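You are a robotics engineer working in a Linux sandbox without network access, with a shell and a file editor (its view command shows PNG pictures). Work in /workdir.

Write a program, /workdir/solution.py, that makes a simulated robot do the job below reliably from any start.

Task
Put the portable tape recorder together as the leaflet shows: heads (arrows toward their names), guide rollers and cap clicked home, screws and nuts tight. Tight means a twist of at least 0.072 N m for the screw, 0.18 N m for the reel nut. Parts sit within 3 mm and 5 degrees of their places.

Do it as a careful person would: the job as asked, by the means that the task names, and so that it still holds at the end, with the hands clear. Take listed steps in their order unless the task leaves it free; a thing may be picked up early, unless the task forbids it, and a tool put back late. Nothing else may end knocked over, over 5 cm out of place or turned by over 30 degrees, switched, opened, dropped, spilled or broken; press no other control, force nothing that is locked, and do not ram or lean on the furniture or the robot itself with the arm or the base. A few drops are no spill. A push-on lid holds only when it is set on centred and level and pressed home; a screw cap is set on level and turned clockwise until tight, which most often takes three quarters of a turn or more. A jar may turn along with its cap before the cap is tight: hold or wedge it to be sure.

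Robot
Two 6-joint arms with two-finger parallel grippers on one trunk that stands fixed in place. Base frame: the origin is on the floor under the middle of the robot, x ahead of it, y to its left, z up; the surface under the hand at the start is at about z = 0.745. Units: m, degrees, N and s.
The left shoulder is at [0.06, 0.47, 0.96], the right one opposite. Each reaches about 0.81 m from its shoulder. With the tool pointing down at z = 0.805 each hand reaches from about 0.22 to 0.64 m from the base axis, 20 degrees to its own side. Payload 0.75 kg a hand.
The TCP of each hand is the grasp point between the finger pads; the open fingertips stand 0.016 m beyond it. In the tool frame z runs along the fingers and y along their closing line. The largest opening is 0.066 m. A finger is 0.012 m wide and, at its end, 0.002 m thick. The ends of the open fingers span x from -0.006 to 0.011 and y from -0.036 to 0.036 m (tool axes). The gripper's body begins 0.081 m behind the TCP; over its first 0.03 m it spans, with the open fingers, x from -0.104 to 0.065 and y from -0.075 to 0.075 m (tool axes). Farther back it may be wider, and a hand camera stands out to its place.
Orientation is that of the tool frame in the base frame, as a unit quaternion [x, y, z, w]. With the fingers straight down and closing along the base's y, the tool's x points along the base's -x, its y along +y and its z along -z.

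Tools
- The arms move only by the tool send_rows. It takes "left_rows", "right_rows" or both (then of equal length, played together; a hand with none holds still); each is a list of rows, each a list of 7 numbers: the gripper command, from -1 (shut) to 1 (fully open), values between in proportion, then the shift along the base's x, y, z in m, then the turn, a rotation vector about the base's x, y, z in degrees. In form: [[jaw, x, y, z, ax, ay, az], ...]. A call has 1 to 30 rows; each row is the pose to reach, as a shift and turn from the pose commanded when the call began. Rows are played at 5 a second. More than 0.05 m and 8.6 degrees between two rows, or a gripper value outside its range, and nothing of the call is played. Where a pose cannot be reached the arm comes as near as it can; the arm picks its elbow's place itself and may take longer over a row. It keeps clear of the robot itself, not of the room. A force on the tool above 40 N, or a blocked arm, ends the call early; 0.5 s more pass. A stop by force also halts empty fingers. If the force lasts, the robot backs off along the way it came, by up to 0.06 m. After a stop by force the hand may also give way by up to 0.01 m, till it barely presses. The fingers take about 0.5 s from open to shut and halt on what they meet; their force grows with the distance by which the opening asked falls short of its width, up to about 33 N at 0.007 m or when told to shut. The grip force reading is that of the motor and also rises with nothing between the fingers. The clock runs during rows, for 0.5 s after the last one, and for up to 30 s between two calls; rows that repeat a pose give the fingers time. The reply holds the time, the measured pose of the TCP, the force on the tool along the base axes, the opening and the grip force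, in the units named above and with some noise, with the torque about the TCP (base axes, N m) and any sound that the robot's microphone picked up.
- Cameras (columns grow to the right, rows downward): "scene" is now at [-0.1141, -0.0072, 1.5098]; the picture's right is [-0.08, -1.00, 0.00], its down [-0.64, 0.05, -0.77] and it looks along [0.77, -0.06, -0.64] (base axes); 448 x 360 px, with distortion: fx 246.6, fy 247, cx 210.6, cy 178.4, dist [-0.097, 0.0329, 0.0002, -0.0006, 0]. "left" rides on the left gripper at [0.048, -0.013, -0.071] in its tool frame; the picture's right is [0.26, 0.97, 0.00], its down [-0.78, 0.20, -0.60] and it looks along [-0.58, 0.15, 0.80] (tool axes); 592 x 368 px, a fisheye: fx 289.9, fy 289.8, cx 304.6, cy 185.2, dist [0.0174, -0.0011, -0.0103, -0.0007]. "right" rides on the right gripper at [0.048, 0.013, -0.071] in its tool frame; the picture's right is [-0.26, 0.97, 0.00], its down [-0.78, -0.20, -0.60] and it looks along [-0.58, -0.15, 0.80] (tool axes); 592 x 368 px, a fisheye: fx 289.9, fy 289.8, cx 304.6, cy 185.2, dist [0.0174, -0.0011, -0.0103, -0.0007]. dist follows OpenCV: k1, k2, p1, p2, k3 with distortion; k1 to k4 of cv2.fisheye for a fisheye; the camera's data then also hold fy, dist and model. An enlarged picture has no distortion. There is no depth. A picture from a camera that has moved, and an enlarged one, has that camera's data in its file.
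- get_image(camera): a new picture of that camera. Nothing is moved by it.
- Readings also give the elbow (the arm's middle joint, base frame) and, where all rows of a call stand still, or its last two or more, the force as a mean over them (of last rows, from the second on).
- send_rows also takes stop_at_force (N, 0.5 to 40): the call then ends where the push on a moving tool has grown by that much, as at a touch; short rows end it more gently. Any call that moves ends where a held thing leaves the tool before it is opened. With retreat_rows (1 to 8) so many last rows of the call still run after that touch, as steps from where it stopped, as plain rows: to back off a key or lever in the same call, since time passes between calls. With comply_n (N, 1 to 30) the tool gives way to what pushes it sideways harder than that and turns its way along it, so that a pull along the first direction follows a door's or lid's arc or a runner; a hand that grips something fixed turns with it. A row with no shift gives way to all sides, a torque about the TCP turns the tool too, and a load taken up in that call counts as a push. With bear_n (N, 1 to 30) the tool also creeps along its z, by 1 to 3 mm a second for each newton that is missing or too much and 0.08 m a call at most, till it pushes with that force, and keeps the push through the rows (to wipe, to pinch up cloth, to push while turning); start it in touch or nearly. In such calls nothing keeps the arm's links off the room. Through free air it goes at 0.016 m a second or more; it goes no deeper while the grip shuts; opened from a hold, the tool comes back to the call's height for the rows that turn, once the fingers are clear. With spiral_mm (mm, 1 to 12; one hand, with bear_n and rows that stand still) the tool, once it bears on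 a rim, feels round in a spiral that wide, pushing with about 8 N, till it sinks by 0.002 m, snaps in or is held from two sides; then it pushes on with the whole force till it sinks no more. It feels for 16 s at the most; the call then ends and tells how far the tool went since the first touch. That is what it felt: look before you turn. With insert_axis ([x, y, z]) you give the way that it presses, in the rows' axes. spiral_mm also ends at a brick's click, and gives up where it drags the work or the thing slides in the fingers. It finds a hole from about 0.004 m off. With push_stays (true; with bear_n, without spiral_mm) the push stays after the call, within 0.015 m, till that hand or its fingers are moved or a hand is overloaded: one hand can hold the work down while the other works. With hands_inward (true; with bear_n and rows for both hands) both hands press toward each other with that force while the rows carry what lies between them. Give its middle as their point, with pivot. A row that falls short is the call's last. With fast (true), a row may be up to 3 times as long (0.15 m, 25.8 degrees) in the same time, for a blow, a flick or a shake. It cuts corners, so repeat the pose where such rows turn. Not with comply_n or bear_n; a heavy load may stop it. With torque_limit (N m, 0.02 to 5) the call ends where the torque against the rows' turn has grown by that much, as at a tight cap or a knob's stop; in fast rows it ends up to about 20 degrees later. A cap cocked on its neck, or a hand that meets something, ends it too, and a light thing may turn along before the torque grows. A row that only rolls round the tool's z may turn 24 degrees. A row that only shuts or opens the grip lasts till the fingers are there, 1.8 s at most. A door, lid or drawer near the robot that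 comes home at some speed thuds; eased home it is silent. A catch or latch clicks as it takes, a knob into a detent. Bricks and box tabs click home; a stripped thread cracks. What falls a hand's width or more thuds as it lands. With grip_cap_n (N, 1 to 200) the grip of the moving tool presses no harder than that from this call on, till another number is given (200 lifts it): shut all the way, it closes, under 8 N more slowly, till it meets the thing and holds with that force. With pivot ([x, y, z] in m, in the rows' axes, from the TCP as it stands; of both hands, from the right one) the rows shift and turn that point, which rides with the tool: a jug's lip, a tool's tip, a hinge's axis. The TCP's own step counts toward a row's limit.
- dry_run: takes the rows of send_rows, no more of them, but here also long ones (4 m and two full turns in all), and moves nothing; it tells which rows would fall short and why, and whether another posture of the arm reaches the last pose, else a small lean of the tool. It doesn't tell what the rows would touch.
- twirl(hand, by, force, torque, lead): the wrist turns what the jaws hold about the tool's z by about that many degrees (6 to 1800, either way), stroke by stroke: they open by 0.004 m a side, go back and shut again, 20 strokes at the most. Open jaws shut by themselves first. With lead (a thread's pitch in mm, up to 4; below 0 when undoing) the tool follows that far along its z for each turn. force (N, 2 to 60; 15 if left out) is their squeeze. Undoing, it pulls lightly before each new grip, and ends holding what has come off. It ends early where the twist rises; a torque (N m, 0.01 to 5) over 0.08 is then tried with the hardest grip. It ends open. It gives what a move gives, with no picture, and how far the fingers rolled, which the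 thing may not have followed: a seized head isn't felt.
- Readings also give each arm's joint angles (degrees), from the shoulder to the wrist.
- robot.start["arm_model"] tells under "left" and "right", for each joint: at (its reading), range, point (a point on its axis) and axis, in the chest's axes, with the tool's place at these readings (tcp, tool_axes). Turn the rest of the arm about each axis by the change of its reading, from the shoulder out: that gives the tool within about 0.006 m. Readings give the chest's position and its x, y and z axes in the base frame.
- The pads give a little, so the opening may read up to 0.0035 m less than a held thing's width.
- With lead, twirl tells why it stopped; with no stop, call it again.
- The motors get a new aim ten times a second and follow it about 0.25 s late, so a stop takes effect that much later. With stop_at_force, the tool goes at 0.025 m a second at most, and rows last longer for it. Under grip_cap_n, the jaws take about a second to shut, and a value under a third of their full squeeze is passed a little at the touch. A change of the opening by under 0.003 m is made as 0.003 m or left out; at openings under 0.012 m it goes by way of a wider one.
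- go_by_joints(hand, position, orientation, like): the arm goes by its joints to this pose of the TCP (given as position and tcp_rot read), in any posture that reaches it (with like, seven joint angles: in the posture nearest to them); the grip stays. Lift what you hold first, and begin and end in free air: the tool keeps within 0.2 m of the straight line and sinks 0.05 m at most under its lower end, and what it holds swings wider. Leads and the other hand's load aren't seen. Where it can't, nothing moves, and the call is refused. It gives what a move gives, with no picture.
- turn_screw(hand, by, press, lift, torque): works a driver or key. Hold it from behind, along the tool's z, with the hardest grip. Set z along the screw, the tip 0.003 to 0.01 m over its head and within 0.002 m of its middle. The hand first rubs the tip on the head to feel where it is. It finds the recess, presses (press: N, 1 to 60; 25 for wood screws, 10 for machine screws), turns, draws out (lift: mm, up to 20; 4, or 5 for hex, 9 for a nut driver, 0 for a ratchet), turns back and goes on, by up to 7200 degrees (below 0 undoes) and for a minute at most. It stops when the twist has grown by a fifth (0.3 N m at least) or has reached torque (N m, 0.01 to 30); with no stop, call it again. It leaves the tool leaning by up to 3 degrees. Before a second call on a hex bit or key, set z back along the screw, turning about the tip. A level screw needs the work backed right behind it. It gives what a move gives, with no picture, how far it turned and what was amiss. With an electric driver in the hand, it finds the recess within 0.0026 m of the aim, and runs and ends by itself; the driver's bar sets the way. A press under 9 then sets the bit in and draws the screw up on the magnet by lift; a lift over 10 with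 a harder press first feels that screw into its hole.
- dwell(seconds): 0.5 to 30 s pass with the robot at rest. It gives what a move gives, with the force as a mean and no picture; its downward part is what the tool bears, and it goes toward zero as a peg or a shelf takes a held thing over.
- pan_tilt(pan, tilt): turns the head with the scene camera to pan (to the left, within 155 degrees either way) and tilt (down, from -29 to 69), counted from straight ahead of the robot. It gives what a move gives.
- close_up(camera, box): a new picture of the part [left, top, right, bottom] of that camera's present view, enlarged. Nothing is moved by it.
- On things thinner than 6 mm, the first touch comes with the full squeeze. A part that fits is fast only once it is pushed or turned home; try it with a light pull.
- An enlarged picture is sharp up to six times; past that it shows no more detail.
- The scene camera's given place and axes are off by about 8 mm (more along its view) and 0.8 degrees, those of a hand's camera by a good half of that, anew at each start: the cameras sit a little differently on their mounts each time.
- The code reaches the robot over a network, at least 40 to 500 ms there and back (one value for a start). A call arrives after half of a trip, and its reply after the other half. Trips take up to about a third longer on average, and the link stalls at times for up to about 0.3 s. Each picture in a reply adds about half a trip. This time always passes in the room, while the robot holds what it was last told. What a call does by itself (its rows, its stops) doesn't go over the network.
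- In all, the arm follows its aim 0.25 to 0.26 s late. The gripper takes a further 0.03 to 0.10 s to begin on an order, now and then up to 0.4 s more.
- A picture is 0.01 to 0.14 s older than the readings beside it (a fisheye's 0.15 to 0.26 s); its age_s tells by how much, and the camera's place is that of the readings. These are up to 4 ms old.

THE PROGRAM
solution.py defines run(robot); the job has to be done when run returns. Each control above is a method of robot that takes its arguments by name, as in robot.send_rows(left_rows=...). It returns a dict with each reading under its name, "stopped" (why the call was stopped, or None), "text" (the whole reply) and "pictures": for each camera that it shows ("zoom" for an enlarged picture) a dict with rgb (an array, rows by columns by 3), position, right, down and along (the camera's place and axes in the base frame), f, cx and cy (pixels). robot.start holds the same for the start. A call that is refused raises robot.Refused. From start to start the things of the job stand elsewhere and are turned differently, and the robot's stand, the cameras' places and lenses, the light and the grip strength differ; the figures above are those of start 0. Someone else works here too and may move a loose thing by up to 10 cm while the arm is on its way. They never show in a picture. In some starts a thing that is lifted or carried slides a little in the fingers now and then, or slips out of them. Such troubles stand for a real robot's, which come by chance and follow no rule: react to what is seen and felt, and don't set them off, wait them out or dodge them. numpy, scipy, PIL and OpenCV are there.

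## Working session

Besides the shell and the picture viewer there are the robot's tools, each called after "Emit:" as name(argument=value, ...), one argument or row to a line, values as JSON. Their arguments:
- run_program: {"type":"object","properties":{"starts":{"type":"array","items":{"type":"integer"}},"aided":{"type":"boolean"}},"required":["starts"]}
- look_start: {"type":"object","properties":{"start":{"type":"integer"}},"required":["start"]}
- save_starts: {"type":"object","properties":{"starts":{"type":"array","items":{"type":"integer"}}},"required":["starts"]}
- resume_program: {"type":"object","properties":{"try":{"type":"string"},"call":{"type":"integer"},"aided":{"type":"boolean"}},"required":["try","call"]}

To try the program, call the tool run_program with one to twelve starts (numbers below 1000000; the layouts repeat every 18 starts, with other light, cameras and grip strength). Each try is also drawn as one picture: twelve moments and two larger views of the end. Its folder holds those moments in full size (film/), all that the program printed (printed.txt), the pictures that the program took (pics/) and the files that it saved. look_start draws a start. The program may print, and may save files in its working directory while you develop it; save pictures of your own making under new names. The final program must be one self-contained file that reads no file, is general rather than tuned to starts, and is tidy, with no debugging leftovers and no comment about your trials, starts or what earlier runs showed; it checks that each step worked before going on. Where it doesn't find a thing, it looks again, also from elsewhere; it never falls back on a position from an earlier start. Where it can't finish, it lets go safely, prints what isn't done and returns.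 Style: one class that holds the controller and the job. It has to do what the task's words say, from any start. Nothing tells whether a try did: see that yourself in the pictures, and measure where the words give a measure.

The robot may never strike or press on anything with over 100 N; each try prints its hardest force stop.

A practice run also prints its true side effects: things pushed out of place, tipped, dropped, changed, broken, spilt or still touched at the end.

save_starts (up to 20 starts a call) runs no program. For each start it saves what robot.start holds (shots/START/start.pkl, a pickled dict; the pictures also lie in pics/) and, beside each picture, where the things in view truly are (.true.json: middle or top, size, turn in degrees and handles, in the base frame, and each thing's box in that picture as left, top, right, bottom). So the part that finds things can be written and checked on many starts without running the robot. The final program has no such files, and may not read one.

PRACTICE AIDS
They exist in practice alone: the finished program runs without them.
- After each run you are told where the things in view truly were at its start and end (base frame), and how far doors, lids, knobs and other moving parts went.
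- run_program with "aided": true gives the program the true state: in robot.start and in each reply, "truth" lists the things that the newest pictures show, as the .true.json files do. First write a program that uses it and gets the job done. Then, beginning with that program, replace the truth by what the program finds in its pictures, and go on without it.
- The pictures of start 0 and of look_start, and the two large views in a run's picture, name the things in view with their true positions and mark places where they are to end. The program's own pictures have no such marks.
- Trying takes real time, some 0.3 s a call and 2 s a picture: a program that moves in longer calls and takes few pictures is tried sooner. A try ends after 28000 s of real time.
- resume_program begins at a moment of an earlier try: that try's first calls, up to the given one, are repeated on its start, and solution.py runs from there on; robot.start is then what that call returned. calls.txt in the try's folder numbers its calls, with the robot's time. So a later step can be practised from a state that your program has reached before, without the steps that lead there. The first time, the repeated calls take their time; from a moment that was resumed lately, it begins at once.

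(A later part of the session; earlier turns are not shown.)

View /workdir/dev/m.png

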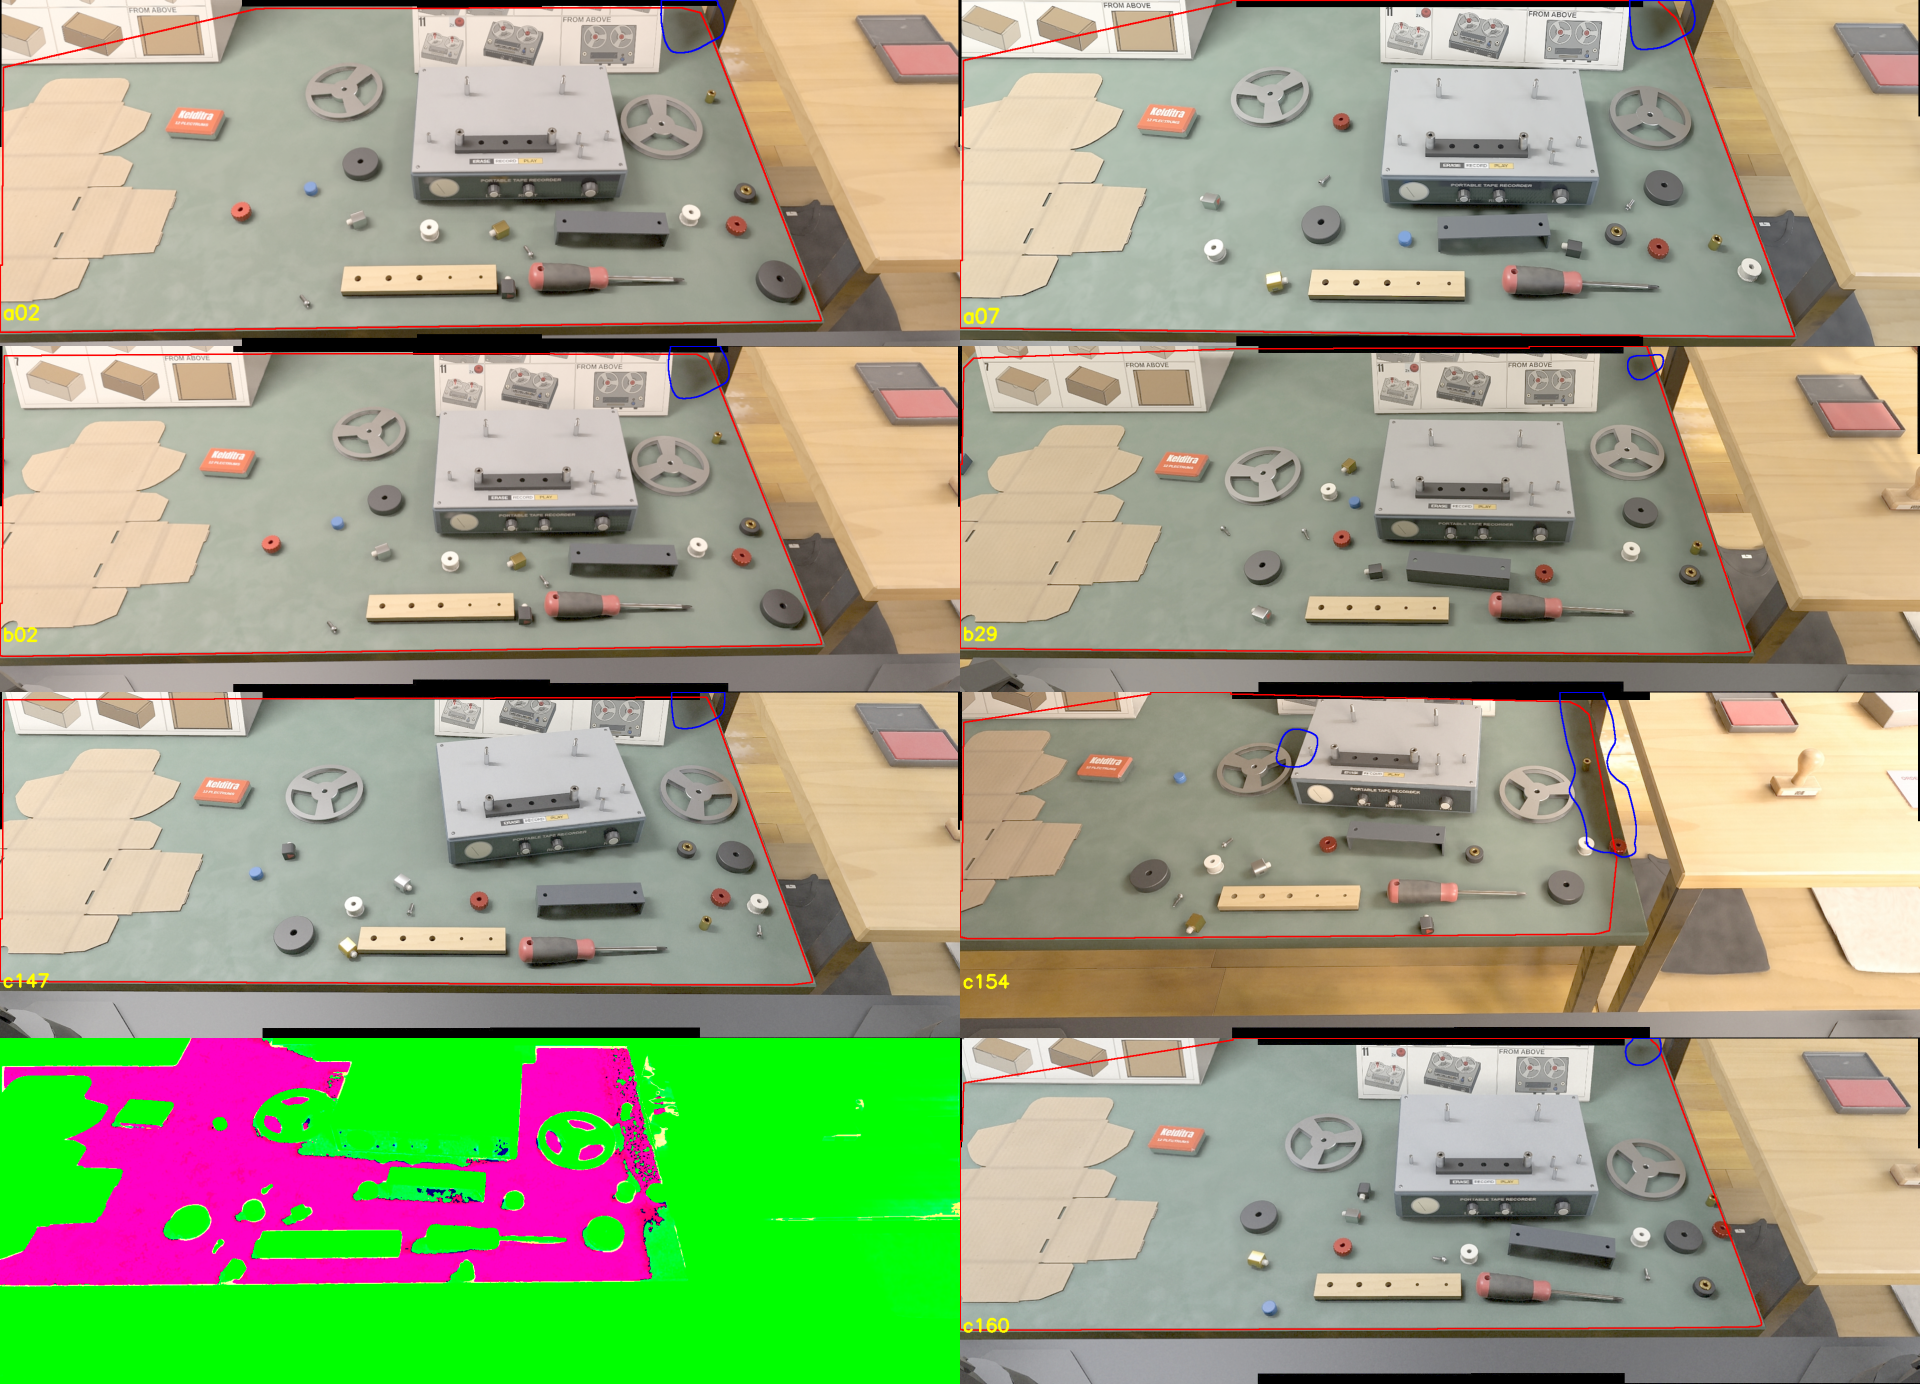

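```bash
cd /workdir/dev; cat src/c_vision.py
```

```text
# ---------------------------------------------------------------- fitting shapes to edges
# A view is a pinhole picture with the camera's pose, and with screens: shapes in the world that hide things from it.

def make_view(picture, pose, screens=()):
    return SimpleNamespace(rgb=picture["rgb"], f=picture["f"], centre=np.array([picture["cx"], picture["cy"]]),
                           size=np.array(picture["rgb"].shape[1::-1]), pose=pose, screens=list(screens), maps={})


def camera_pose(picture):
    u, _, v = np.linalg.svd(np.array([picture["right"], picture["down"], picture["along"]], float).T)
    return frame(u @ v, picture["position"])


def project(view, points):
    """Pixels of points in the camera's frame."""
    return points[..., :2] / np.maximum(points[..., 2:], 1e-3) * view.f + view.centre


def pixels(view, points):
    """Pixels of points in the world."""
    return project(view, carry(inv(view.pose), points))


def ground(view, pixel, height):
    """Where the rays through pixels meet a level plane."""
    flat = (np.asarray(pixel, float) - view.centre) / view.f
    ray = np.concatenate([flat, np.ones_like(flat[..., :1])], -1) @ view.pose[:3, :3].T
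    return view.pose[:3, 3] + ray * (height - view.pose[2, 3]) / np.minimum(ray[..., 2:], -1e-3)


def hidden(points, eye, shape):
    gone, rays = np.zeros(len(points), bool), points - eye
    length = np.linalg.norm(rays, axis=1)
    for body in lumps(shape):
        middle = body.points.mean(0)
        miss = (middle - eye) @ (middle - eye) - (rays @ (middle - eye) / length) ** 2
        near = np.flatnonzero(~gone & (miss < ((body.points - middle) ** 2).sum(1).max()))
        if len(near):
            rate = rays[near] @ body.planes[:, :3].T
            share = -(body.planes[:, 3] + 1.5e-4 + body.planes[:, :3] @ eye) / np.where(abs(rate) < 1e-12, 1e-12, rate)
            gone[near] = np.where(rate < 0, share, 0).max(1) < np.where(rate >= 0, share, 1).min(1).clip(max=1)
    return gone


def outline(view, shape, pose, step=5, most=500):
    """Evenly spaced points on a shape's visible edges and their directions, in the shape's frame."""
    edges, local = np.vstack([each.edges for each in shape]), inv(view.pose) @ pose
    eye = inv(local)[:3, 3]
    first, second = (((eye - edges[:, :3]) * edges[:, i:i + 3]).sum(1) > 0 for i in (6, 9))
    edges = edges[np.where(edges[:, 12] > 0, first | second, first != second)]
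    run = edges[:, 3:6] - edges[:, :3]
    cuts = np.ceil(np.linalg.norm(run, axis=1) / (4 * MM)).astype(int).clip(1)
    edge = np.repeat(np.arange(len(edges)), cuts)
    run = (run / cuts[:, None])[edge]
    start = edges[edge, :3] + run * (np.arange(len(edge)) - np.repeat(np.cumsum(cuts) - cuts, cuts))[:, None]
    ends = carry(local, start), carry(local, start + run)
    a, b = (project(view, end) for end in ends)
    shown = (np.minimum(ends[0][:, 2], ends[1][:, 2]) > 0.015) & (abs(a + b - view.size) < view.size + 40).all(1)
    length = np.linalg.norm(b - a, axis=1) * shown
    total = np.cumsum(length)
    if length.sum() < step:
        return np.zeros((0, 3)), np.zeros((0, 3))
    step = max(step, total[-1] / most)
    marks = np.arange(step / 2, total[-1], step)
    at = np.searchsorted(total, marks)
    points = start[at] + run[at] * (1 - (total[at] - marks) / length[at])[:, None]
    seen = (abs(2 * project(view, carry(local, points)) - view.size) < view.size - 8).all(1)
    seen[seen] = ~hidden(points[seen], eye, shape)
    seen[seen] = ~hidden(carry(pose, points[seen]), view.pose[:3, 3], view.screens)
    return points[seen], unit(run[at][seen])


def tones(view):
    if "tones" not in view.maps:
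        view.maps["tones"] = cv2.GaussianBlur(np.sqrt(view.rgb.astype(np.float32) + 6) * 12, (0, 0), 0.8)
    return view.maps["tones"]


def across(view, local, points, directions):
    """The pixels of edge points and the edges' normals in the picture."""
    spots = project(view, carry(local, points))
    along = unit(project(view, carry(local, points + 1e-4 * directions)) - spots)
    return spots, np.c_[-along[:, 1], along[:, 0]]


def slopes(view, local, points, normals):
    """How far (px) each point moves along its normal for a step of the shape."""
    seen = carry(local, points)
    gain = np.c_[normals, -(normals * seen[:, :2]).sum(1) / seen[:, 2]] * (view.f / seen[:, 2:]) @ local[:3, :3]
    return np.c_[gain, np.cross(points, gain)]


def probe(view, spots, normals, reach):
    """The strongest edges along each normal: their offsets (px) and strengths (0 to 1)."""
    steps, along, profiles = np.arange(-reach - 2, reach + 3, dtype=np.float32), normals[:, ::-1] * (1, -1), []
    for aside in (-2, 0, 2):
        grid = ((spots + aside * along)[:, None] + steps[:, None] * normals[:, None]).astype(np.float32)
        profiles.append(cv2.remap(tones(view), grid, None, cv2.INTER_LINEAR, borderMode=cv2.BORDER_REPLICATE))
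    mean = sum(profiles) / 3
    rise = np.sqrt(((mean[:, 2:] - mean[:, :-2]) ** 2).mean(2)) / 2
    skew = np.sqrt(((profiles[2] - profiles[0])[:, 2:-2] ** 2).mean(2)) / 4
    before, here, after = rise[:, :-2], rise[:, 1:-1], rise[:, 2:]
    offsets = steps[2:-2] + (0.5 * (before - after) / np.minimum(before - 2 * here + after, -1e-6)).clip(-1, 1)
    strength = np.maximum(here - 1.5 * skew - 0.4, 0) * ((here > before) & (here >= after))
    best = np.argsort(-strength, 1)[:, :6]
    return np.take_along_axis(offsets, best, 1), np.take_along_axis(strength / (strength + 2), best, 1)


def rivals(spots, normals):
    """For each edge point, the nearest point of a parallel edge on either side: its index, its offset (px) along the
    normal, and whether its own normal runs the same way (1) or not (-1)."""
    along, alike = normals[:, ::-1] * (1, -1), normals @ normals.T
    ahead, aside = (axis @ spots.T - (axis * spots).sum(1)[:, None] for axis in (normals, along))
    abreast = (abs(aside) < 2.1) & (abs(alike) > 0.9) & ~np.eye(len(spots), dtype=bool)
    gaps = np.stack([np.where(abreast & (side * ahead > 0), ahead, side * 1e3) for side in (-1, 1)])
    index = abs(gaps).argmin(2)
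    return index, np.take_along_axis(gaps, index[..., None], 2)[..., 0], np.sign(alike[np.arange(len(spots)), index])


def refine(view, shape, pose, prior, trust, reaches):
    """Pulls a shape's edges onto the picture's, each of which counts only for the nearest of them. The score is the share
    that the picture bears out; either edge of a bevel will do for both."""
    for reach in reaches:
        points, directions = outline(view, shape, pose, 4)
        if len(points) < 8:
            return SimpleNamespace(pose=pose, score=0.0, information=np.zeros((6, 6)), points=0)
        local = inv(view.pose) @ pose
        spots, normals = across(view, local, points, directions)
        offsets, strength = probe(view, spots, normals, reach)
        gain, step, home = slopes(view, local, points, normals), np.zeros(6), apart(pose, prior)
        rows, (rival, gap, sense) = np.arange(len(points)), rivals(spots, normals)

        def claims():
            moves = gain @ step
            miss = offsets - moves[:, None]
            return miss, strength * (abs(miss) <= abs(offsets - (gap + sense * moves[rival])[..., None])).all(0)

        for blur in np.geomspace(reach * 0.6, max(reach * 0.15, 0.8), 7):
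            miss, own = claims()
            likely = own * np.exp(-0.5 * (miss / blur) ** 2)
            best = likely.argmax(1)
            weight = likely[rows, best] / (likely[rows, best] + 0.15) / max(blur, 1.5) ** 2 / 2
            information = gain.T @ (gain * weight[:, None])
            step = step + np.linalg.solve(information + trust, gain.T @ (weight * miss[rows, best]) + trust @ (home - step))
        pose = nudged(pose, step)
    miss, own = claims()
    support = (np.minimum(own / 0.4, 1) * np.exp(-0.5 * (miss / 1.3) ** 2)).max(1)
    bevel = (np.linalg.norm(np.cross(points[rival] - points, directions), axis=2) < 1.5 * MM) & (abs(gap) < 9)
    score = np.maximum(support, (support[rival] * bevel).max(0)).mean()
    return SimpleNamespace(pose=pose, score=score, information=information, points=len(points))


def edge_distances(view):
    """For eight directions, each half-size pixel's distance (px) from the nearest edge of that direction."""
    if "distances" not in view.maps:
        small = cv2.resize(tones(view), None, fx=0.5, fy=0.5, interpolation=cv2.INTER_AREA)
        gx, gy = cv2.Sobel(small, cv2.CV_32F, 1, 0), cv2.Sobel(small, cv2.CV_32F, 0, 1)
        channel = (gx * gx + gy * gy).argmax(2)[..., None]
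        gx, gy = (np.take_along_axis(g, channel, 2)[..., 0] for g in (gx, gy))
        edges = cv2.Canny((gx * 4).astype(np.int16), (gy * 4).astype(np.int16), 45, 90, L2gradient=True) > 0
        sector = np.arctan2(gy, gx) * 8 / np.pi
        view.maps["distances"] = 2 * np.stack([
            cv2.distanceTransform(np.uint8(~edges | (abs(wrapped(sector - k, 8)) > 0.9)), cv2.DIST_L2, 3).clip(max=999)
            for k in range(8)])
    return view.maps["distances"]


def seek(view, shape, pose, covariance, keep):
    """A few likely poses around a guess, by a random search that matches the directions of edges."""
    points, directions = outline(view, shape, pose, 4, 160)
    if len(points) < 8:
        return []
    local, distances, chance = inv(view.pose) @ pose, edge_distances(view), np.random.default_rng(0)
    spots, normals = across(view, local, points, directions)
    sector = np.round(np.arctan2(normals[:, 1], normals[:, 0]) * 8 / np.pi).astype(int) % 8
    root = np.linalg.cholesky(covariance + 1e-14 * np.eye(6))
    gain = np.vstack([slopes(view, local, points, np.tile(axis, (len(points), 1))) @ root for axis in np.eye(2)])
    sway, modes = np.linalg.eigh(gain.T @ gain / len(points))
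    root, sway = root @ modes, np.sqrt(np.maximum(sway, 1e-9))

    def misfit(draws, cap):
        steps = draws @ root.T
        axes = local[:3, :3] @ Rotation.from_rotvec(steps[:, 3:]).as_matrix()
        moved = points.astype(np.float32) @ axes.transpose(0, 2, 1).astype(np.float32)
        cell = ((project(view, moved + carry(local, steps[:, None, :3])) + 0.5) / 2).astype(np.int32)
        inside = cell.clip(0, (distances.shape[2] - 1, distances.shape[1] - 1))
        miss = np.minimum(distances[sector, inside[..., 1], inside[..., 0]] / cap, 1)
        return np.where((cell == inside).all(2), miss, 0.8).mean(1) + 0.004 * (draws ** 2).sum(1)

    cap = np.clip(sway.max() / 2, 3, max(0.3 * np.sqrt(spots.var(0).sum()), 4))
    draws = chance.standard_normal((1000 * keep, 6)) * np.where(sway > 0.7 * cap, 1.3, 0.4)
    for count in (24, 10, keep):
        best = []
        for draw in draws[np.argsort(misfit(draws, cap))[:400]]:
            if len(best) < count and all(np.linalg.norm((draw - other) * sway) > 0.7 * cap for other in best):
                best.append(draw)
        jog = chance.standard_normal((60 * len(best), 6)) * np.minimum(0.3 * cap / sway, 0.7)
        jog[::60] = 0
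        draws, cap = np.repeat(best, 60, 0) + jog, max(0.6 * cap, 3)
    return [nudged(pose, root @ draw) for draw in best]


def fit(view, shape, guess, covariance, keep=4):
    """The pose of a shape near a guess whose uncertainty is given in the shape's own frame."""
    trust = np.linalg.inv(covariance + 1e-12 * np.eye(6))
    starts = [guess] + (seek(view, shape, guess, covariance, keep) if keep else [])
    trials = [refine(view, shape, start, guess, trust, (9, 4)) for start in starts]
    steps = [apart(guess, trial.pose) for trial in trials]
    best = np.argmax([trial.score - 0.004 * step @ trust @ step for trial, step in zip(trials, steps)])
    return refine(view, shape, trials[best].pose, guess, trust, (4, 3))


# ---------------------------------------------------------------- finding things by their colours

def sigmoid(x):
    return 0.5 + 0.5 * np.tanh(x / 2)


def opened(mask, size):
    """A mask without its parts that are narrower than so many pixels."""
    return cv2.morphologyEx(np.uint8(mask), cv2.MORPH_OPEN, np.ones((size, size), np.uint8)) > 0


def tints(view):
    """Each pixel's lightness, redness and blueness, on a log scale."""
    logs = np.log(cv2.GaussianBlur(view.rgb.astype(np.float32), (0, 0), 1) + 6)
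    return np.dstack([logs.mean(2), logs[..., 0] - logs[..., 1], logs[..., 2] - logs[..., 1]])


def mat_tint(view):
    """The tint of the green mat, which all other colours are measured against; None if too little of it shows."""
    tint = tints(view)[::4, ::4].reshape(-1, 3)
    green = (tint[:, 1] < -0.02) & (tint[:, 2] < 0.08) & (tint[:, 1] + tint[:, 2] < -0.15) & (tint[:, 0] > 3.7)
    return np.median(tint[green], 0) if green.mean() > 0.1 else None


def silhouette(view, shape, margin=0):
    """The pixels that a shape in the world covers."""
    mask = np.zeros(view.size[::-1], np.uint8)
    for body in lumps(shape):
        points = carry(inv(view.pose), body.points)
        if points[:, 2].max() > 0.01:
            points[:, 2] = points[:, 2].clip(0.01)
            cv2.fillConvexPoly(mask, cv2.convexHull(np.int32(project(view, points))), 1)
    return cv2.dilate(mask, np.ones((2 * margin + 1,) * 2, np.uint8)) > 0


def deep_shadows(tint):
    """The drift of the mat's tint in shadows that are wide and deep. They join the lit mat without a sharp edge."""
    small = cv2.resize(tint, None, fx=1 / 4, fy=1 / 4, interpolation=cv2.INTER_AREA)
    light, red, blue = np.moveaxis(small, 2, 0)
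    steps, cast = cv2.morphologyEx(cv2.medianBlur(small, 3), cv2.MORPH_GRADIENT, np.ones((3, 3), np.uint8)), np.hypot(red, blue)
    smooth = opened((steps < (0.45, 0.2, 0.25)).all(2) & (red + blue < 0.1) & (cast < 0.07 + 0.5 * np.maximum(-light, 0)), 3)
    labels = cv2.connectedComponents(np.uint8(smooth), connectivity=4)[1]
    mat = smooth & (np.bincount(labels.ravel(), (cast < 0.07).ravel()) > 0.4 * np.bincount(labels.ravel()))[labels]
    deep = np.uint8(opened(mat & (cast > 0.12) & (light < -0.5), 5))
    around = cv2.GaussianBlur(np.float32(cv2.dilate(deep, np.ones((21, 21), np.uint8))), (0, 0), 2)[..., None]
    field = cv2.GaussianBlur(np.dstack([small * mat[..., None], mat]).astype(np.float32), (0, 0), 3)
    return cv2.resize(around * field[..., :3] / (field[..., 3:] + 1e-3), tint.shape[1::-1])


def add_paints(view, mat, deck=None):
    """Gives the view a map (0 to 200) of how well each pixel agrees with each paint, and a mask of what is not bare
    ground. The ground is the mat and, where a mask of it is given, the deck."""
    tint = tints(view) - mat.astype(np.float32)
    near = np.float32((np.hypot(tint[..., 1], tint[..., 2]) < 0.07) & (abs(tint[..., 0]) < 0.6))[..., None]
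    small = cv2.GaussianBlur(cv2.resize(np.dstack([tint * near, near]), None, fx=1 / 8, fy=1 / 8, interpolation=cv2.INTER_AREA), (0, 0), 6)
    tint -= cv2.resize(small[..., :3] / (small[..., 3:] + 0.03), tuple(view.size))
    tint -= deep_shadows(tint)
    light, red, blue = np.moveaxis(tint, 2, 0)
    green = np.exp(-(np.hypot(red, blue) / 0.08) ** 2)
    bare = np.minimum(green, sigmoid((0.35 - light) / 0.08) * sigmoid((light + 1.1) / 0.1))
    if deck is not None and deck.any():
        away = (tint[deck] - np.median(tint[deck], 0)) / (0.2, 0.06, 0.06)
        bare[deck] = green[deck] = np.exp(-(away ** 2).sum(1))
    rough = sigmoid((cv2.GaussianBlur(abs(light - cv2.GaussianBlur(light, (0, 0), 2)), (0, 0), 1.5) - 0.05) / 0.01)
    grey = np.exp(-(np.hypot(red - 0.15, blue - 0.17) / 0.22) ** 4) * (1 - bare)
    dim, bright = sigmoid((-0.3 - light) / 0.12), sigmoid((light - 0.3) / 0.1)
    yellow = sigmoid((red - blue - 0.3) / 0.06) * sigmoid((-blue - 0.4 * red + 0.05) / 0.06)
    mirror = np.maximum(0.15 + 0.5 * (1 - bare), 0.7 * rough)
    glare = sigmoid((view.rgb[..., 1].astype(np.float32) - 225) / 8)
    paints = {
        "ground": green, "gap": np.maximum(green, 0.5), "white": grey * (0.5 - 0.3 * dim + 0.5 * bright), "deck": grey * (1 - dim),
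        "dark": np.maximum(grey * (0.45 + 0.55 * dim) * (1 - 0.7 * bright), 0.6 * dim * green),
        "steel": np.maximum(grey, mirror), "silver": np.maximum(grey * (1 - 0.5 * dim), mirror + 0.15 * green),
        "gold": np.maximum.reduce([yellow, 0.5 * grey * bright, 0.9 * glare]), "red": sigmoid((red - 0.45) / 0.07) * (1 - yellow),
        "blue": sigmoid((blue - red - 0.45) / 0.08), "slate": np.exp(-(np.hypot(red - 0.09, blue - 0.19) / 0.11) ** 4)}
    view.paints = {name: np.uint8(200 * paint) for name, paint in paints.items()}
    view.stuff = cv2.GaussianBlur(bare * (1 - 0.8 * rough), (0, 0), 1.2) < 0.45
    view.lit_mat, view.light, view.white = (green > 0.5) & (light > -0.6), np.float16(light), grey * bright > 0.5


def blank(view, mask):
    """Takes pixels that are accounted for out of the search."""
    view.stuff = cv2.morphologyEx(np.uint8(view.stuff & ~mask), cv2.MORPH_OPEN, cv2.getStructuringElement(cv2.MORPH_ELLIPSE, (5, 5))) > 0
    for name, paint in view.paints.items():
        paint[mask] = 140 if name == "ground" else 70


def stencils(view, shape, pose, corner, zoom, size):
    """The masks of a shape's paints in a patch of the picture, and of the bare ground around it."""
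    local, names, labels = inv(view.pose) @ pose, ["ground"], np.zeros((size, size), np.uint8)
    eye = inv(local)[:3, 3]
    bodies = sorted(lumps(shape), key=lambda body: -np.linalg.norm(body.points.mean(0) - eye))
    patches = [each for each in shape if each.facing is not None and each.facing @ (eye - each.points[0]) > 0]
    on_top = [body for body in bodies if patches and body.points[:, 2].min() >= patches[0].points[0, 2] - 1e-6]
    for each in bodies + patches + on_top:
        if each.paint:
            names += [each.paint] * (each.paint not in names)
            spots = np.int32((project(view, carry(local, each.points)) - corner) * zoom * 16)
            cv2.fillPoly(labels, [cv2.convexHull(spots) if each.facing is None else spots], names.index(each.paint), shift=4)
    masks = {name: labels == i for i, name in enumerate(names)}
    masks["ground"] &= cv2.dilate(labels, cv2.getStructuringElement(cv2.MORPH_ELLIPSE, (7, 7))) > 0
    weights = {name: mask.sum() ** 0.7 for name, mask in masks.items() if mask.any()}
    total = sum(weights.values())
    return {name: np.float32(masks[name] * (weight / total / masks[name].sum())) for name, weight in weights.items()}


def match(view, thing, poses, reach):
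    """Slides each of some poses with one middle over the level within reach (m): the best colour score and pose of each."""
    middle = carry(poses[0], thing.middle)
    depth = carry(inv(view.pose), middle)[2]
    zoom = min(18 * depth / (view.f * thing.radius) * max(1, thing.radius / 0.04) ** 0.5, 1)
    half = int(1.35 * thing.radius * view.f / depth * zoom) + 5
    slide = int(np.ceil(reach * view.f / depth * zoom))
    corner, side = pixels(view, middle) - half / zoom, 2 * (half + slide) + 1
    warp = np.c_[zoom * np.eye(2), slide - zoom * corner]
    spectra, found, size = {}, [], (fft.next_fast_len(side, True),) * 2
    for pose in poses:
        total = np.zeros((size[0], size[1] // 2 + 1), np.complex64)
        for name, stencil in stencils(view, thing.shape, pose, corner, zoom, 2 * half + 1).items():
            if name not in spectra:
                spectra[name] = fft.rfft2(np.float32(cv2.warpAffine(view.paints[name], warp, (side, side), borderValue=60)) / 200 + 1e-4, size)
            total += spectra[name] * fft.rfft2(stencil, size).conj()
        _, best, _, at = cv2.minMaxLoc(fft.irfft2(total, size)[:2 * slide + 1, :2 * slide + 1].copy())
        there = ground(view, pixels(view, middle) + (np.array(at) - slide) / zoom, middle[2])
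        found.append((best, frame(origin=there - middle) @ pose))
    return found


def find(view, thing, rests, place, reach, doubt, keep=0, expected=None):
    """The best account of a thing in one of some rests within reach of a place; doubt is in mm and degrees."""
    found, results = [], []
    for index, rest in enumerate(rests):
        round_view = thing.period < 90 and abs(rest[2, 2]) > 0.9
        yaws = [0] if round_view else np.arange(0, 360 if thing.period < 90 else thing.period, 15 if thing.radius < 0.07 else 6)
        odd = 0.05 * (index >= thing.usual if expected is None else expected[2, :3] @ rest[2, :3] < 0.97) * (thing.period > 90)
        odd += 0.05 * (index >= len(thing.rests))
        found += [(score - odd, odd, pose) for score, pose in match(view, thing, frame(origin=place) @ turn("z", yaws) @ rest, reach)]
    found.sort(key=lambda each: -each[0])
    for score, odd, pose in found:
        if results and (score < max(found[0][0] - 0.15, 0.45) or len(results) > 13):
            break
        if all(np.linalg.norm(apart(pose, other.pose)[3:]) > 0.2 for other in results):
            middle = frame(origin=carry(pose, thing.middle))
            result = fit(view, thing.shape, pose, seen_from(inv(pose) @ middle, spread(*doubt)), keep)
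            result.colour = match(view, thing, [result.pose], 0)[0][0] - odd
            results.append(result)
    points = max(np.mean([result.points for result in results]), 1)
    return max(results, key=lambda result: result.colour + 0.8 * (result.score - 0.5) * (result.points / points if thing.radius > 0.05 else 1))


def candidates(view, thing, height, count):
    """Places on a level where a thing's main paint shows: so many that stand out, and each lone blob of a fit size."""
    main = max(lumps(thing.shape), key=lambda body: bool(body.paint) * np.ptp(body.points, axis=0).sum()).paint
    paint = np.float32(view.paints["deck" if thing is RECORDER else main] * view.stuff) / 200
    size = thing.scale * MM * view.f / np.linalg.norm(ground(view, view.size / 2, height) - view.pose[:3, 3])
    zoom = min(6 / size, 1)
    inside, around = (cv2.resize(each, None, fx=zoom, fy=zoom, interpolation=cv2.INTER_AREA) for each in (paint, np.float32(view.stuff)))
    contrast = cv2.GaussianBlur(inside, (0, 0), 0.6 * size * zoom) - 0.8 * cv2.GaussianBlur(around, (0, 0), 1.5 * size * zoom)
    _, blobs, stats, middles = cv2.connectedComponentsWithStats(np.uint8(view.stuff))
    areas, painted = stats[:, cv2.CC_STAT_AREA], np.bincount(blobs.ravel(), paint.ravel())
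    spots = list(middles[(areas > 0.5 * size ** 2) & (areas < 9 * size ** 2) & (painted > 0.2 * areas)])
    for _ in range(count):
        _, peak, _, at = cv2.minMaxLoc(contrast)
        cv2.circle(contrast, at, int(1.5 * size * zoom), 0, -1)
        if peak > 0.03 and all(np.linalg.norm(spot - np.array(at) / zoom) > 0.6 * size for spot in spots):
            spots.append((np.array(at) + 0.5) / zoom)
    return [np.r_[ground(view, spot, height + thing.rests[0][2, 3] + 5 * MM)[:2], height] for spot in spots]


def stitch(tiles, f=1200):
    """One picture from enlargements that a resting camera took."""
    corners = np.array([(np.array([(0, 0), tile["rgb"].shape[1::-1]]) - (tile["cx"], tile["cy"])) * f / tile["f"] for tile in tiles])
    low, size = corners[:, 0].min(0), np.ptp(corners, axis=(0, 1)).astype(int)
    total = np.zeros((size[1], size[0], 4), np.float32)
    for tile, corner in zip(tiles, corners[:, 0]):
        weight = np.minimum.outer(*(np.minimum(np.arange(n), np.arange(n)[::-1]) for n in tile["rgb"].shape[:2]))
        weight = weight.clip(0.01, 20)[..., None]
        layer = np.dstack([tile["rgb"] * weight, weight]).astype(np.float32)
        total += cv2.warpAffine(layer, np.c_[np.eye(2) * f / tile["f"], corner - low], tuple(size))
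    return dict(tiles[0], rgb=np.uint8(total[..., :3] / total[..., 3:].clip(1e-6)), f=f, cx=-low[0], cy=-low[1])


def table_mask(view):
    """The pixels of the table top, with what lies on it. Things may cut off small patches of its mat from the rest."""
    bare = np.uint8(opened(view.lit_mat, 9))
    _, labels, stats, middles = cv2.connectedComponentsWithStats(bare)
    shares = stats[1:, cv2.CC_STAT_AREA] / stats[1:, cv2.CC_STAT_AREA].max()
    corner = ground(view, cv2.findNonZero(np.uint8(np.isin(labels, 1 + np.flatnonzero(shares > 0.1))))[::20, 0], TABLE).min(0)
    within = (ground(view, middles[1:], TABLE) > corner)[:, :2].all(1)
    large = np.isin(labels, 1 + np.flatnonzero(within & (shares > 0.004)))
    hull = cv2.fillConvexPoly(np.zeros_like(bare), cv2.convexHull(cv2.findNonZero(np.uint8(large))), 1)
    return cv2.erode(hull, np.ones((7, 7), np.uint8)) > 0


def overhead(view, mask):
    """A mask of pixels on the table's level as a mask of the cells of a relief."""
    square = np.float32([(200, 500), (600, 500), (600, 1000), (200, 1000)])
    spots = pixels(view, np.c_[square * MM + MAP_CORNER, np.full(4, TABLE)])
    return cv2.warpPerspective(np.uint8(mask), cv2.getPerspectiveTransform(np.float32(spots), square[:, ::-1].copy()), MAP_SIZE[::-1]) > 0


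def floor_of(view, table):
    """The relief of what is left in a view when all known things are blanked, and the mask of its bare cells."""
    floor = np.full(MAP_SIZE, TABLE, np.float32)
    for mask, least, height in ((view.light > -0.25, 7, 0.02), (view.white, 35, 0.2)):
        floor[opened(overhead(view, view.stuff & mask), least)] = TABLE + height
    mat = overhead(view, table)
    beside = cv2.distanceTransform(np.uint8(~mat), cv2.DIST_L2, 3) * (np.arange(MAP_SIZE[1]) < mat.any(0).argmax() + 20)
    for distance, height in SIDE_TABLE:
        floor[beside > distance] = height
    trunk = floor[:int((TRUNK_FRONT - MAP_CORNER[0]) / MM)]
    np.maximum(trunk, TRUNK_TOP, out=trunk)
    return floor, mat & (floor < TABLE + MM)


def closed_side(view, pose):
    """How strongly a view tells that the cover lies as its pose says (above 0) or the other way round (below 0).
    Its closed side darkens downward; its open side is darker, and darkest at the top."""
    eye = carry(inv(pose), view.pose[:3, 3])
    side = np.c_[np.linspace(-55, 55, 40), np.full(40, 16.5 * np.sign(eye[1]))]
    points = carry(pose, np.vstack([level(side, z) for z in (27, 22, 10, 5)]))
    spots = pixels(view, points)
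    shown = (~hidden(points, view.pose[:3, 3], view.screens) & (abs(2 * spots - view.size) < view.size).all(1)).reshape(4, -1).all(0)
    if shown.sum() < 12 or abs(eye[1]) - 16.5 * MM < 0.15 * eye[2]:
        return 0
    light = cv2.remap(np.float32(view.light), np.float32(spots).reshape(4, -1, 2), None, cv2.INTER_LINEAR)
    upper, lower = np.median(light[:2, shown]), np.median(light[2:, shown])
    return np.sign(eye[1]) * (upper - lower + 0.15 * upper + 0.15)


def wrong_shade(view, name, pose):
    """How surely (0 to 1) a head is too light to be the black one, or too dark to be the silver one."""
    sense = {"erase head": 1, "record head": -1}.get(name)
    body = silhouette(view, placed(THINGS[name].shape[:1], pose))
    return sigmoid(sense * (np.percentile(np.float32(view.light[body]), 25) + 0.68) / 0.12) if sense and body.any() else 0


def find_recorder(view):
    places = candidates(view, RECORDER, TABLE, 3)
    found = [find(view, RECORDER, RECORDER.rests, place, 0.12, (8, 2), 4) for place in places]
    return max(found, key=lambda result: result.colour + result.score, default=None)


def find_things(view, wanted, height, refuted=()):
    """The likeliest poses for a list of kinds' names. Large things and clear cases are settled first, and blanked."""
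    things, missing, taken, tried = THINGS, list(wanted), [], {}
    large = sorted((name for name in things if things[name].radius > 0.025), key=lambda name: -things[name].radius)
    small = sorted(set(things) - set(large), key=lambda name: (things[name].period, name))
    rounds = [([name], 1.25) for name in large] + [(large, 0.95)] + [([name], 1.27) for name in small] + [(small, 1.1), (small, 0.85)]
    for names, least in rounds:
        options, thorough = [], least < 1
        _, blobs, stats, _ = cv2.connectedComponentsWithStats(np.uint8(view.stuff))
        for name in (name for name in names if name in missing):
            thing = things[name]
            for place in candidates(view, thing, height, missing.count(name) + 3 * thorough):
                key = (name, thorough, *(place / 0.003).round())
                if key not in tried:
                    rests = thing.rests + thing.perches if thorough else thing.rests[:thing.usual]
                    tried[key] = find(view, thing, rests, place, 0.8 * thing.radius, ((2, 2, 1), (0.4, 0.4, 6)))
                result = tried[key]
                mask = silhouette(view, placed(lumps(thing.shape), result.pose), 3)
                labels, counts = np.unique(blobs[mask & view.stuff], return_counts=True)
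                share = counts.sum() / max(stats[labels, cv2.CC_STAT_AREA].sum(), 1)
                doubted = sum(other == name and np.linalg.norm(spot - result.pose[:3, 3]) < thing.radius for other, spot in refuted)
                result.merit = result.colour + 0.4 * result.score + 0.3 * share - 0.15 * doubted
                result.merit -= 0.3 * wrong_shade(view, name, result.pose)
                options += [(name, result, mask)] * int(result.merit > least)
        for name, result, mask in sorted(options, key=lambda option: -option[1].merit):
            if name in missing and view.stuff[mask].mean() > 0.3:
                missing.remove(name)
                taken.append((name, result))
                view.stuff &= ~silhouette(view, placed(lumps(things[name].shape), result.pose), 11 if name in large else 5)
                blank(view, mask)
    return taken
```

```bash
cd /workdir/dev; sed -n 278,315p src/e_robot.py; cat src/d_plan.py; cat t_shade.py; cat t_surv.py
```

```text
        self.errors[FLEX] *= kept
        self.doubt[FLEX] *= kept
        self.doubt[:, FLEX] *= kept
        self.doubt[FLEX, FLEX] += (1 - kept ** 2) * FLEX_SPREAD
        self.doubt[PLACE, PLACE] += spread((0.1, 0.1, 0), (0, 0, 0.02))
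        view = make_view(picture, np.eye(4))
        view.hand = hand
        return self.restated(view)

    def paint(self, view, camera, on_deck=False):
        mat = mat_tint(view)
        if mat is not None:
            self.mats[camera] = mat
        add_paints(view, self.mats[camera], silhouette(view, placed(DECK_TOP, self.recorder())) if on_deck else None)

    def restated(self, view, *without):
        """The view with the camera's pose as now believed, and with all that can hide things from it but those given."""
        tool = self.tool(view.hand)
        view.pose = tool @ self.mount(view.hand)
        view.screens = placed(fingers_shape(self.gap(view.hand), 75, 1), tool)
        for thing in self.things:
            if not any(thing is other for other in without):
                if thing is self.held:
                    view.screens += placed(lumps(thing.kind.shape), tool @ thing.pose)
                elif thing.seat:
                    view.screens += placed(lumps(thing.kind.shape), self.pose_of(thing))
        return view

    def observe(self, view, shape, predict, least):
        """Corrects the errors' estimate by where a shape, predicted from them in the camera's frame, shows in a view.
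        Where it shows poorly, the estimate may be worse than thought, or the recorder may have been pushed."""
        guess, pushed, best = predict(self.errors), np.zeros((36, 36)), None
        gain = np.array([apart(guess, predict(self.errors + step)) for step in 1e-5 * np.eye(36)]).T / 1e-5
        pushed[PLACE, PLACE] = spread((8, 8, 0), (0, 0, 2.5))
        for doubt, needed in ((self.doubt, 0), (2 * self.doubt, 0), (self.doubt + pushed, 0.7)):
            covariance = gain @ doubt @ gain.T + spread(0.15, 0.08)
            wide = best or np.trace(covariance[3:, 3:]) > np.radians(0.75) ** 2
            found = fit(view, shape, view.pose @ guess, covariance, 8 if wide else 0)


# ---------------------------------------------------------------- choosing grasps
# A relief is a map of the heights of everything on the table, in cells of a millimetre.

LEANS, TURNS = np.arange(-140, 141, 5), np.arange(-240, 241, 10)
PAD_MIDDLE, PAD_HALF, FINGERTIP = 2.9, 5, 16
CLICK = 32  # N
PARKING_SPOTS = [(0.42, 0), (0.33, 0), (0.36, 0.14), (0.36, -0.14), (0.42, 0.3), (0.42, -0.3)]


def cells(points):
    return ((points[..., :2] - MAP_CORNER) / MM).astype(np.int32).clip(0, np.array(MAP_SIZE) - 1)


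def heights_at(relief, points):
    cell = cells(points)
    return relief[cell[..., 0], cell[..., 1]]


def reliefs_of(floor, shape):
    """The relief with its things grown by 1, 4 and 12 mm."""
    relief = floor.copy()
    for body in sorted(lumps(shape), key=lambda body: body.points[:, 2].max()):
        cv2.fillConvexPoly(relief, cv2.convexHull(cells(body.points)[:, ::-1].copy()), float(body.points[:, 2].max()))
    return [cv2.dilate(relief, cv2.getStructuringElement(cv2.MORPH_ELLIPSE, (2 * grown + 1,) * 2)) for grown in (1, 4, 12)]


def headroom(relief, poses, points):
    """For each pose, how far (mm) the lowest of some points that ride with it stays above a relief."""
    lowest = []
    for some in np.array_split(np.float32(poses), len(poses) // 1000 + 1):
        spots = np.float32(points) @ some[:, :3, :3].transpose(0, 2, 1) + some[:, None, :3, 3]
        lowest.append((spots[..., 2] - heights_at(relief, spots)).min(1))
    return np.concatenate(lowest) / MM


def tools_for(holds, leans, room, bite=9):
    """Tool poses that take holds with the middle of the pads, or nearer their lower corner where room (mm) is short,
    and no farther than `bite` from the fingertips."""
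    tools = holds @ leaning(0, leans)
    sine, cosine = tools[..., 2, 0], np.maximum(-tools[..., 2, 2], 0.3)
    inset = np.minimum(PAD_HALF, 0.5 * room / np.maximum(abs(sine), 1e-3))
    x, z = PAD_MIDDLE - np.sign(sine) * (PAD_HALF - inset), FINGERTIP - np.minimum((room - inset * abs(sine)) / cosine, bite)
    tools[..., :3, 3] -= (x[..., None] * tools[..., :3, 0] + z[..., None] * tools[..., :3, 2]) * MM
    return tools


def rise_for(tools, relief, gap):
    """How far (mm) tool poses must be raised for the fingertips to clear a relief."""
    return np.maximum(-headroom(relief, tools, hand_points(gap)[0]), 0)


def tool_costs(hand, tools, reliefs, gap, give=1, push=0):
    """How bad tool poses are for an arm, if they may be raised by `give` mm over what stands around; infinite if unfit."""
    flat = tools.reshape(-1, 4, 4)
    costs = ramp(180 - tilt_of(flat), 5, 61) + np.where(abs(flat[:, 2, 1]) < 0.25, 0, np.inf)
    able = np.isfinite(costs)
    costs[able] += strain(hand, flat[able], push)
    able = np.isfinite(costs)
    flat, body = flat[able], hand_points(gap)[1]
    needed, wished = (rise_for(flat, relief, gap) for relief in reliefs[:2])
    spare = [headroom(relief, flat, body) + wished.clip(max=give) for relief in reliefs]
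    costs[able] += (np.where((needed > give) | (spare[0] < 1), np.inf, 0.15 * needed) + 0.1 * wished.clip(max=8)
                    + ((15 - spare[1]).clip(0, 25) / 12) ** 2 + 0.5 * (spare[2] < 3))
    return costs.reshape(tools.shape[:-2])


def copies(part, pose):
    """The poses that are the same as one, for a part that is symmetric about its axis."""
    return pose @ turn("z", np.arange(0, 360, part.period if abs(pose[2, 2]) > 0.9 else 360))


def nearest_copy(part, pose, other):
    alike = copies(part, pose)
    return alike[np.einsum("kij,ij->k", alike[:, :3, :3], other[:3, :3]).argmax()]


def grasp_costs(part, poses, reliefs, give=1, push=0):
    """Costs by pose, hand, hold and lean."""
    tools = tools_for((poses[:, None] @ part.holds)[:, :, None], LEANS, part.room, part.bite)
    return np.stack([tool_costs(hand, tools, reliefs, part.width + 9, give, push) for hand in HANDS], 1)


def seat_costs(seat, recorder, reliefs):
    """The poses in which a part may go onto its seat, in the recorder's frame, and their costs by grasp."""
    part, yaws = KINDS[seat.name], np.arange(0, 360, 10 if seat.name != "head cover" else 360)
    goals = seat.pose @ turn("z", yaws)
    costs = grasp_costs(part, recorder @ shift(z=seat.rest * (seat.task == "screw")) @ goals, reliefs,
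                        push=CLICK * (seat.task == "click"))
    if seat.task == "screw":
        costs = np.max([np.roll(costs, back, 0) for back in range(6)], 0)
    elif seat.task == "click" and part.period == 360:
        askew = abs(wrapped(yaws))[:, None, None, None]
        costs += np.where(askew <= 10, 0.15 * askew, 14 + askew / 100) + 1.5 * (LEANS > 0)
    return goals, costs


def within_reach(recorder, floor):
    """Whether the hands can serve all seats of a recorder that stands so with some ease."""
    shape = placed(RECORDER.shape, recorder)
    for each in SEATS:
        if seat_costs(each, recorder, reliefs_of(floor, shape))[1].min() > 3.5:
            return False
        shape += placed(KINDS[each.name].shape, recorder @ each.pose)
    return True


def pin_grasps(recorder, reliefs):
    """The best pair of pins to tow the recorder by: a grasp for each hand, in the recorder's frame."""
    options = []
    for x, y, height in PIN_PAIRS:
        total, grasps = 0, {}
        for hand, side in zip(HANDS, np.sign(recorder[1, 0]) * np.array([1, -1])):
            holds = shift(side * x, y, height) @ turn("z", np.arange(0, 360, 10))
            tools = tools_for(holds[:, None], LEANS, height - 4, 14).reshape(-1, 4, 4)
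            costs = tool_costs(hand, recorder @ tools, reliefs, 24)
            grasps[hand], total = tools[costs.argmin()], total + costs.min()
        options.append(SimpleNamespace(cost=total, grasps=grasps))
    return min(options, key=lambda option: option.cost)


def footprint(part):
    """Points all through a part."""
    points = []
    for body in lumps(part.shape):
        points += [np.linspace(body.points.mean(0), corner, 2 + int(part.radius / 0.008)) for corner in body.points]
    return np.unique((np.vstack(points) / 0.004).round() * 0.004, axis=0)


def parking_poses(part, relief, bare, toppled=False):
    """Ways to put a part down on the bare table or on the deck: for each of some spots and rests, one for each turn.
    A round part that has toppled may be put down on its side."""
    rests = part.rests + [each for each in part.perches if toppled and part.period < 90 and abs(each[2, 2]) < 0.1]
    grid = np.stack(np.mgrid[0.25:0.66:0.008, -0.44:0.44:0.008], -1).reshape(-1, 2)
    yaws, points, groups = np.arange(0, 360, 15), footprint(part), []
    for height, anchors in ((TABLE, PARKING_SPOTS), (TABLE + DECK, PARKING_SPOTS[:1])):
        even = abs(relief - height) < MM
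        space = np.minimum(cv2.distanceTransform(np.uint8(even), cv2.DIST_L2, 3) - 10,
                           cv2.distanceTransform(np.uint8(bare | (height > TABLE)), cv2.DIST_L2, 3) - 12)
        spots = grid[heights_at(space, grid) > 0]
        for rest in rests if len(spots) else ():
            turns = turn("z", yaws * (part.period == 360 or rest[2, 2] < 0.9)) @ rest
            outlines = [cv2.convexHull(np.float32(carry(each, points)[:, :2]))[:, 0] for each in turns]
            clear = np.array([heights_at(space, spots[:, None] + np.vstack(np.linspace(each, np.roll(each, 1, 0), 8))).min(1)
                              for each in outlines])
            for anchor in anchors:
                merit = np.where(clear > 0, np.minimum(clear, 20) * MM, -1) - 0.2 * np.linalg.norm(spots - anchor, axis=1)
                poses = turn("z", yaws) @ rest
                poses[:, :3, 3] += np.c_[spots[merit.argmax(1)], np.full(len(yaws), height)]
                groups.append(poses[merit.max(1) > -0.04])
    return [each for each in groups if len(each)]


def first_leg(part, pose, goals, goal_costs, reliefs, bare=None, barred=()):
    """The first move on the cheapest way from a resting pose to one of the goals, if need be over bare spots on the table."""
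    starts = copies(part, pose)
    give = min(np.ptp(carry(pose, corners_of(part.shape))[:, 2]) / MM / 2 - 1, 9)
    start_costs = grasp_costs(part, starts, reliefs, give)
    for leg in barred:
        start_costs[:, HANDS.index(leg.hand), :, abs(LEANS - leg.lean) < 8] += 1.5
    ends, end_costs = goals, goal_costs
    if bare is not None and (start_costs.min(0) + goal_costs.min(0)).min() > 3:
        groups = parking_poses(part, reliefs[0], bare, pose[2, 2] < 0.9)
        spots = np.concatenate(groups or [np.zeros((0, 4, 4))])
        costs = grasp_costs(part, spots, reliefs) + 2.0 * (spots[:, 2, 3] > TABLE + DECK / 2)[:, None, None, None]
        leaving = np.concatenate([np.broadcast_to(block.min(0), block.shape) if part.period < 90 and abs(each[0, 2, 2]) > 0.9
                                  else block for each, block in zip(groups, np.split(costs, np.cumsum([len(g) for g in groups])))]
                                 or [costs])
        ends = np.concatenate([goals, spots])
        for _ in range(3):
            onward = (leaving + end_costs.min(0)).min((1, 2, 3)) + 2.5
            end_costs = np.concatenate([goal_costs, costs + onward[:, None, None, None]])
    totals = start_costs.min(0) + end_costs.min(0)
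    hand, hold, lean = np.unravel_index(totals.argmin(), totals.shape)
    start, end = (each[:, hand, hold, lean].argmin() for each in (start_costs, end_costs))
    rise = rise_for(tools_for(starts[start] @ part.holds[hold], LEANS[[lean]], part.room, part.bite), reliefs[1], part.width + 9)[0]
    return SimpleNamespace(cost=totals.min(), rise=min(rise, give), hand=HANDS[hand], hold=part.holds[hold], lean=LEANS[lean],
                           start=starts[start], end=ends[end], last=end < len(goals))


def best_stroke(part, pose, reliefs, penalty, anywhere):
    """The hand, grasp and turn (degrees) that turn a fitted part best, with a penalty for each of the TURNS."""
    costs = grasp_costs(part, pose @ turn("z", np.arange(0, 360, 10)), reliefs, push=CLICK * (not anywhere))
    back, forth = (np.maximum.accumulate([np.roll(costs, -way * step, 0) for step in range(25)]) for way in (-1, 1))
    totals = np.concatenate([back[:0:-1], forth])[:, :36 if anywhere else 1] + penalty[:, None, None, None, None]
    by, start, hand, hold, lean = np.unravel_index(totals.argmin(), totals.shape)
    return SimpleNamespace(cost=totals.min(), hand=HANDS[hand], by=TURNS[by],
                           grasp=tools_for(turn("z", 10 * start) @ part.holds[hold], LEANS[lean], part.room, part.bite))
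from dbg import *
_d=main.deep_shadows;D=[0]
def ds(t): D[0]=_d(t);return D[0]
main.deep_shadows=ds
ims=[]
for f in sorted(glob.glob('/tmp/hv/[abc]*.pkl')):
    d=pickle.load(open(f,'rb'));v=make_view(d,d['pose']);add_paints(v,mat_tint(v));T=table_mask(v)
    a=(D[0][...,0]<-.4).sum()
    if a:
        print(f,a);im=(np.sqrt(v.rgb/255)*255).astype(np.uint8);cv2.drawContours(im,cv2.findContours(np.uint8(T),0,1)[0],-1,(255,0,0),2);cv2.drawContours(im,cv2.findContours(np.uint8(D[0][...,0]<-.4),0,1)[0],-1,(0,0,255),2);cv2.putText(im,f[8:-4],(5,590),0,1.2,(255,255,0),3);ims.append(im)
        if '154' in f: ims.append(np.dstack([v.lit_mat*255,v.stuff*255,np.uint8(v.paints['ground'])]).astype(np.uint8))
sheet(ims,2,size=(960,346))
from dbg import *
def head_view(tag):
    d=pickle.load(open(f'/tmp/hv/{tag}.pkl','rb'));v=make_view(d,d['pose']);add_paints(v,mat_tint(v));v.table=table_mask(v);blank(v,~v.table)
    blank(v,silhouette(v,placed(lumps(RECORDER.shape),d['R']),3));v.R=d['R'];v.s=d['s'];return v
TAGS=sorted(f[8:-4] for f in glob.glob('/tmp/hv/[abc]*.pkl'))
if __name__=='__main__':
  k,n=map(int,sys.argv[1:3])
  for tag in (sys.argv[3:] or TAGS)[k::n]:
    v=head_view(tag);T=truth_of(v.s);t0=time.process_time();found=find_things(v,[x.name for x in SEATS]+list(CLUTTER),TABLE);out=[]
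    for n,f in found:
        k=THINGS[n];c=carry(f.pose,k.middle);t=min([t for t in T if t['name']==n],key=lambda t:np.linalg.norm(c[:2]-t['centre'][:2]),default=None)
        e=np.linalg.norm(c[:2]-t['centre'][:2])*1e3 if t else 0
        if e>7 and n in KINDS and (sum(x['name']==n for x in T)==sum(x.name==n for x in SEATS)) or f.merit<1.12: out.append(f'{n}:{f.merit:.2f}/{e:.0f}')
        if n=='head cover' and t and abs(wrapped(yaw_of(f.pose)-t['yaw']))>20: out.append('COVER REVERSED')
    print(tag,len(found),'%.0fs'%(time.process_time()-t0),*out,flush=True)
    pickle.dump(dict(found=[(n,f.pose,f.merit) for n,f in found]),open(f'/tmp/hv/r_{tag}.pkl','wb'))
```

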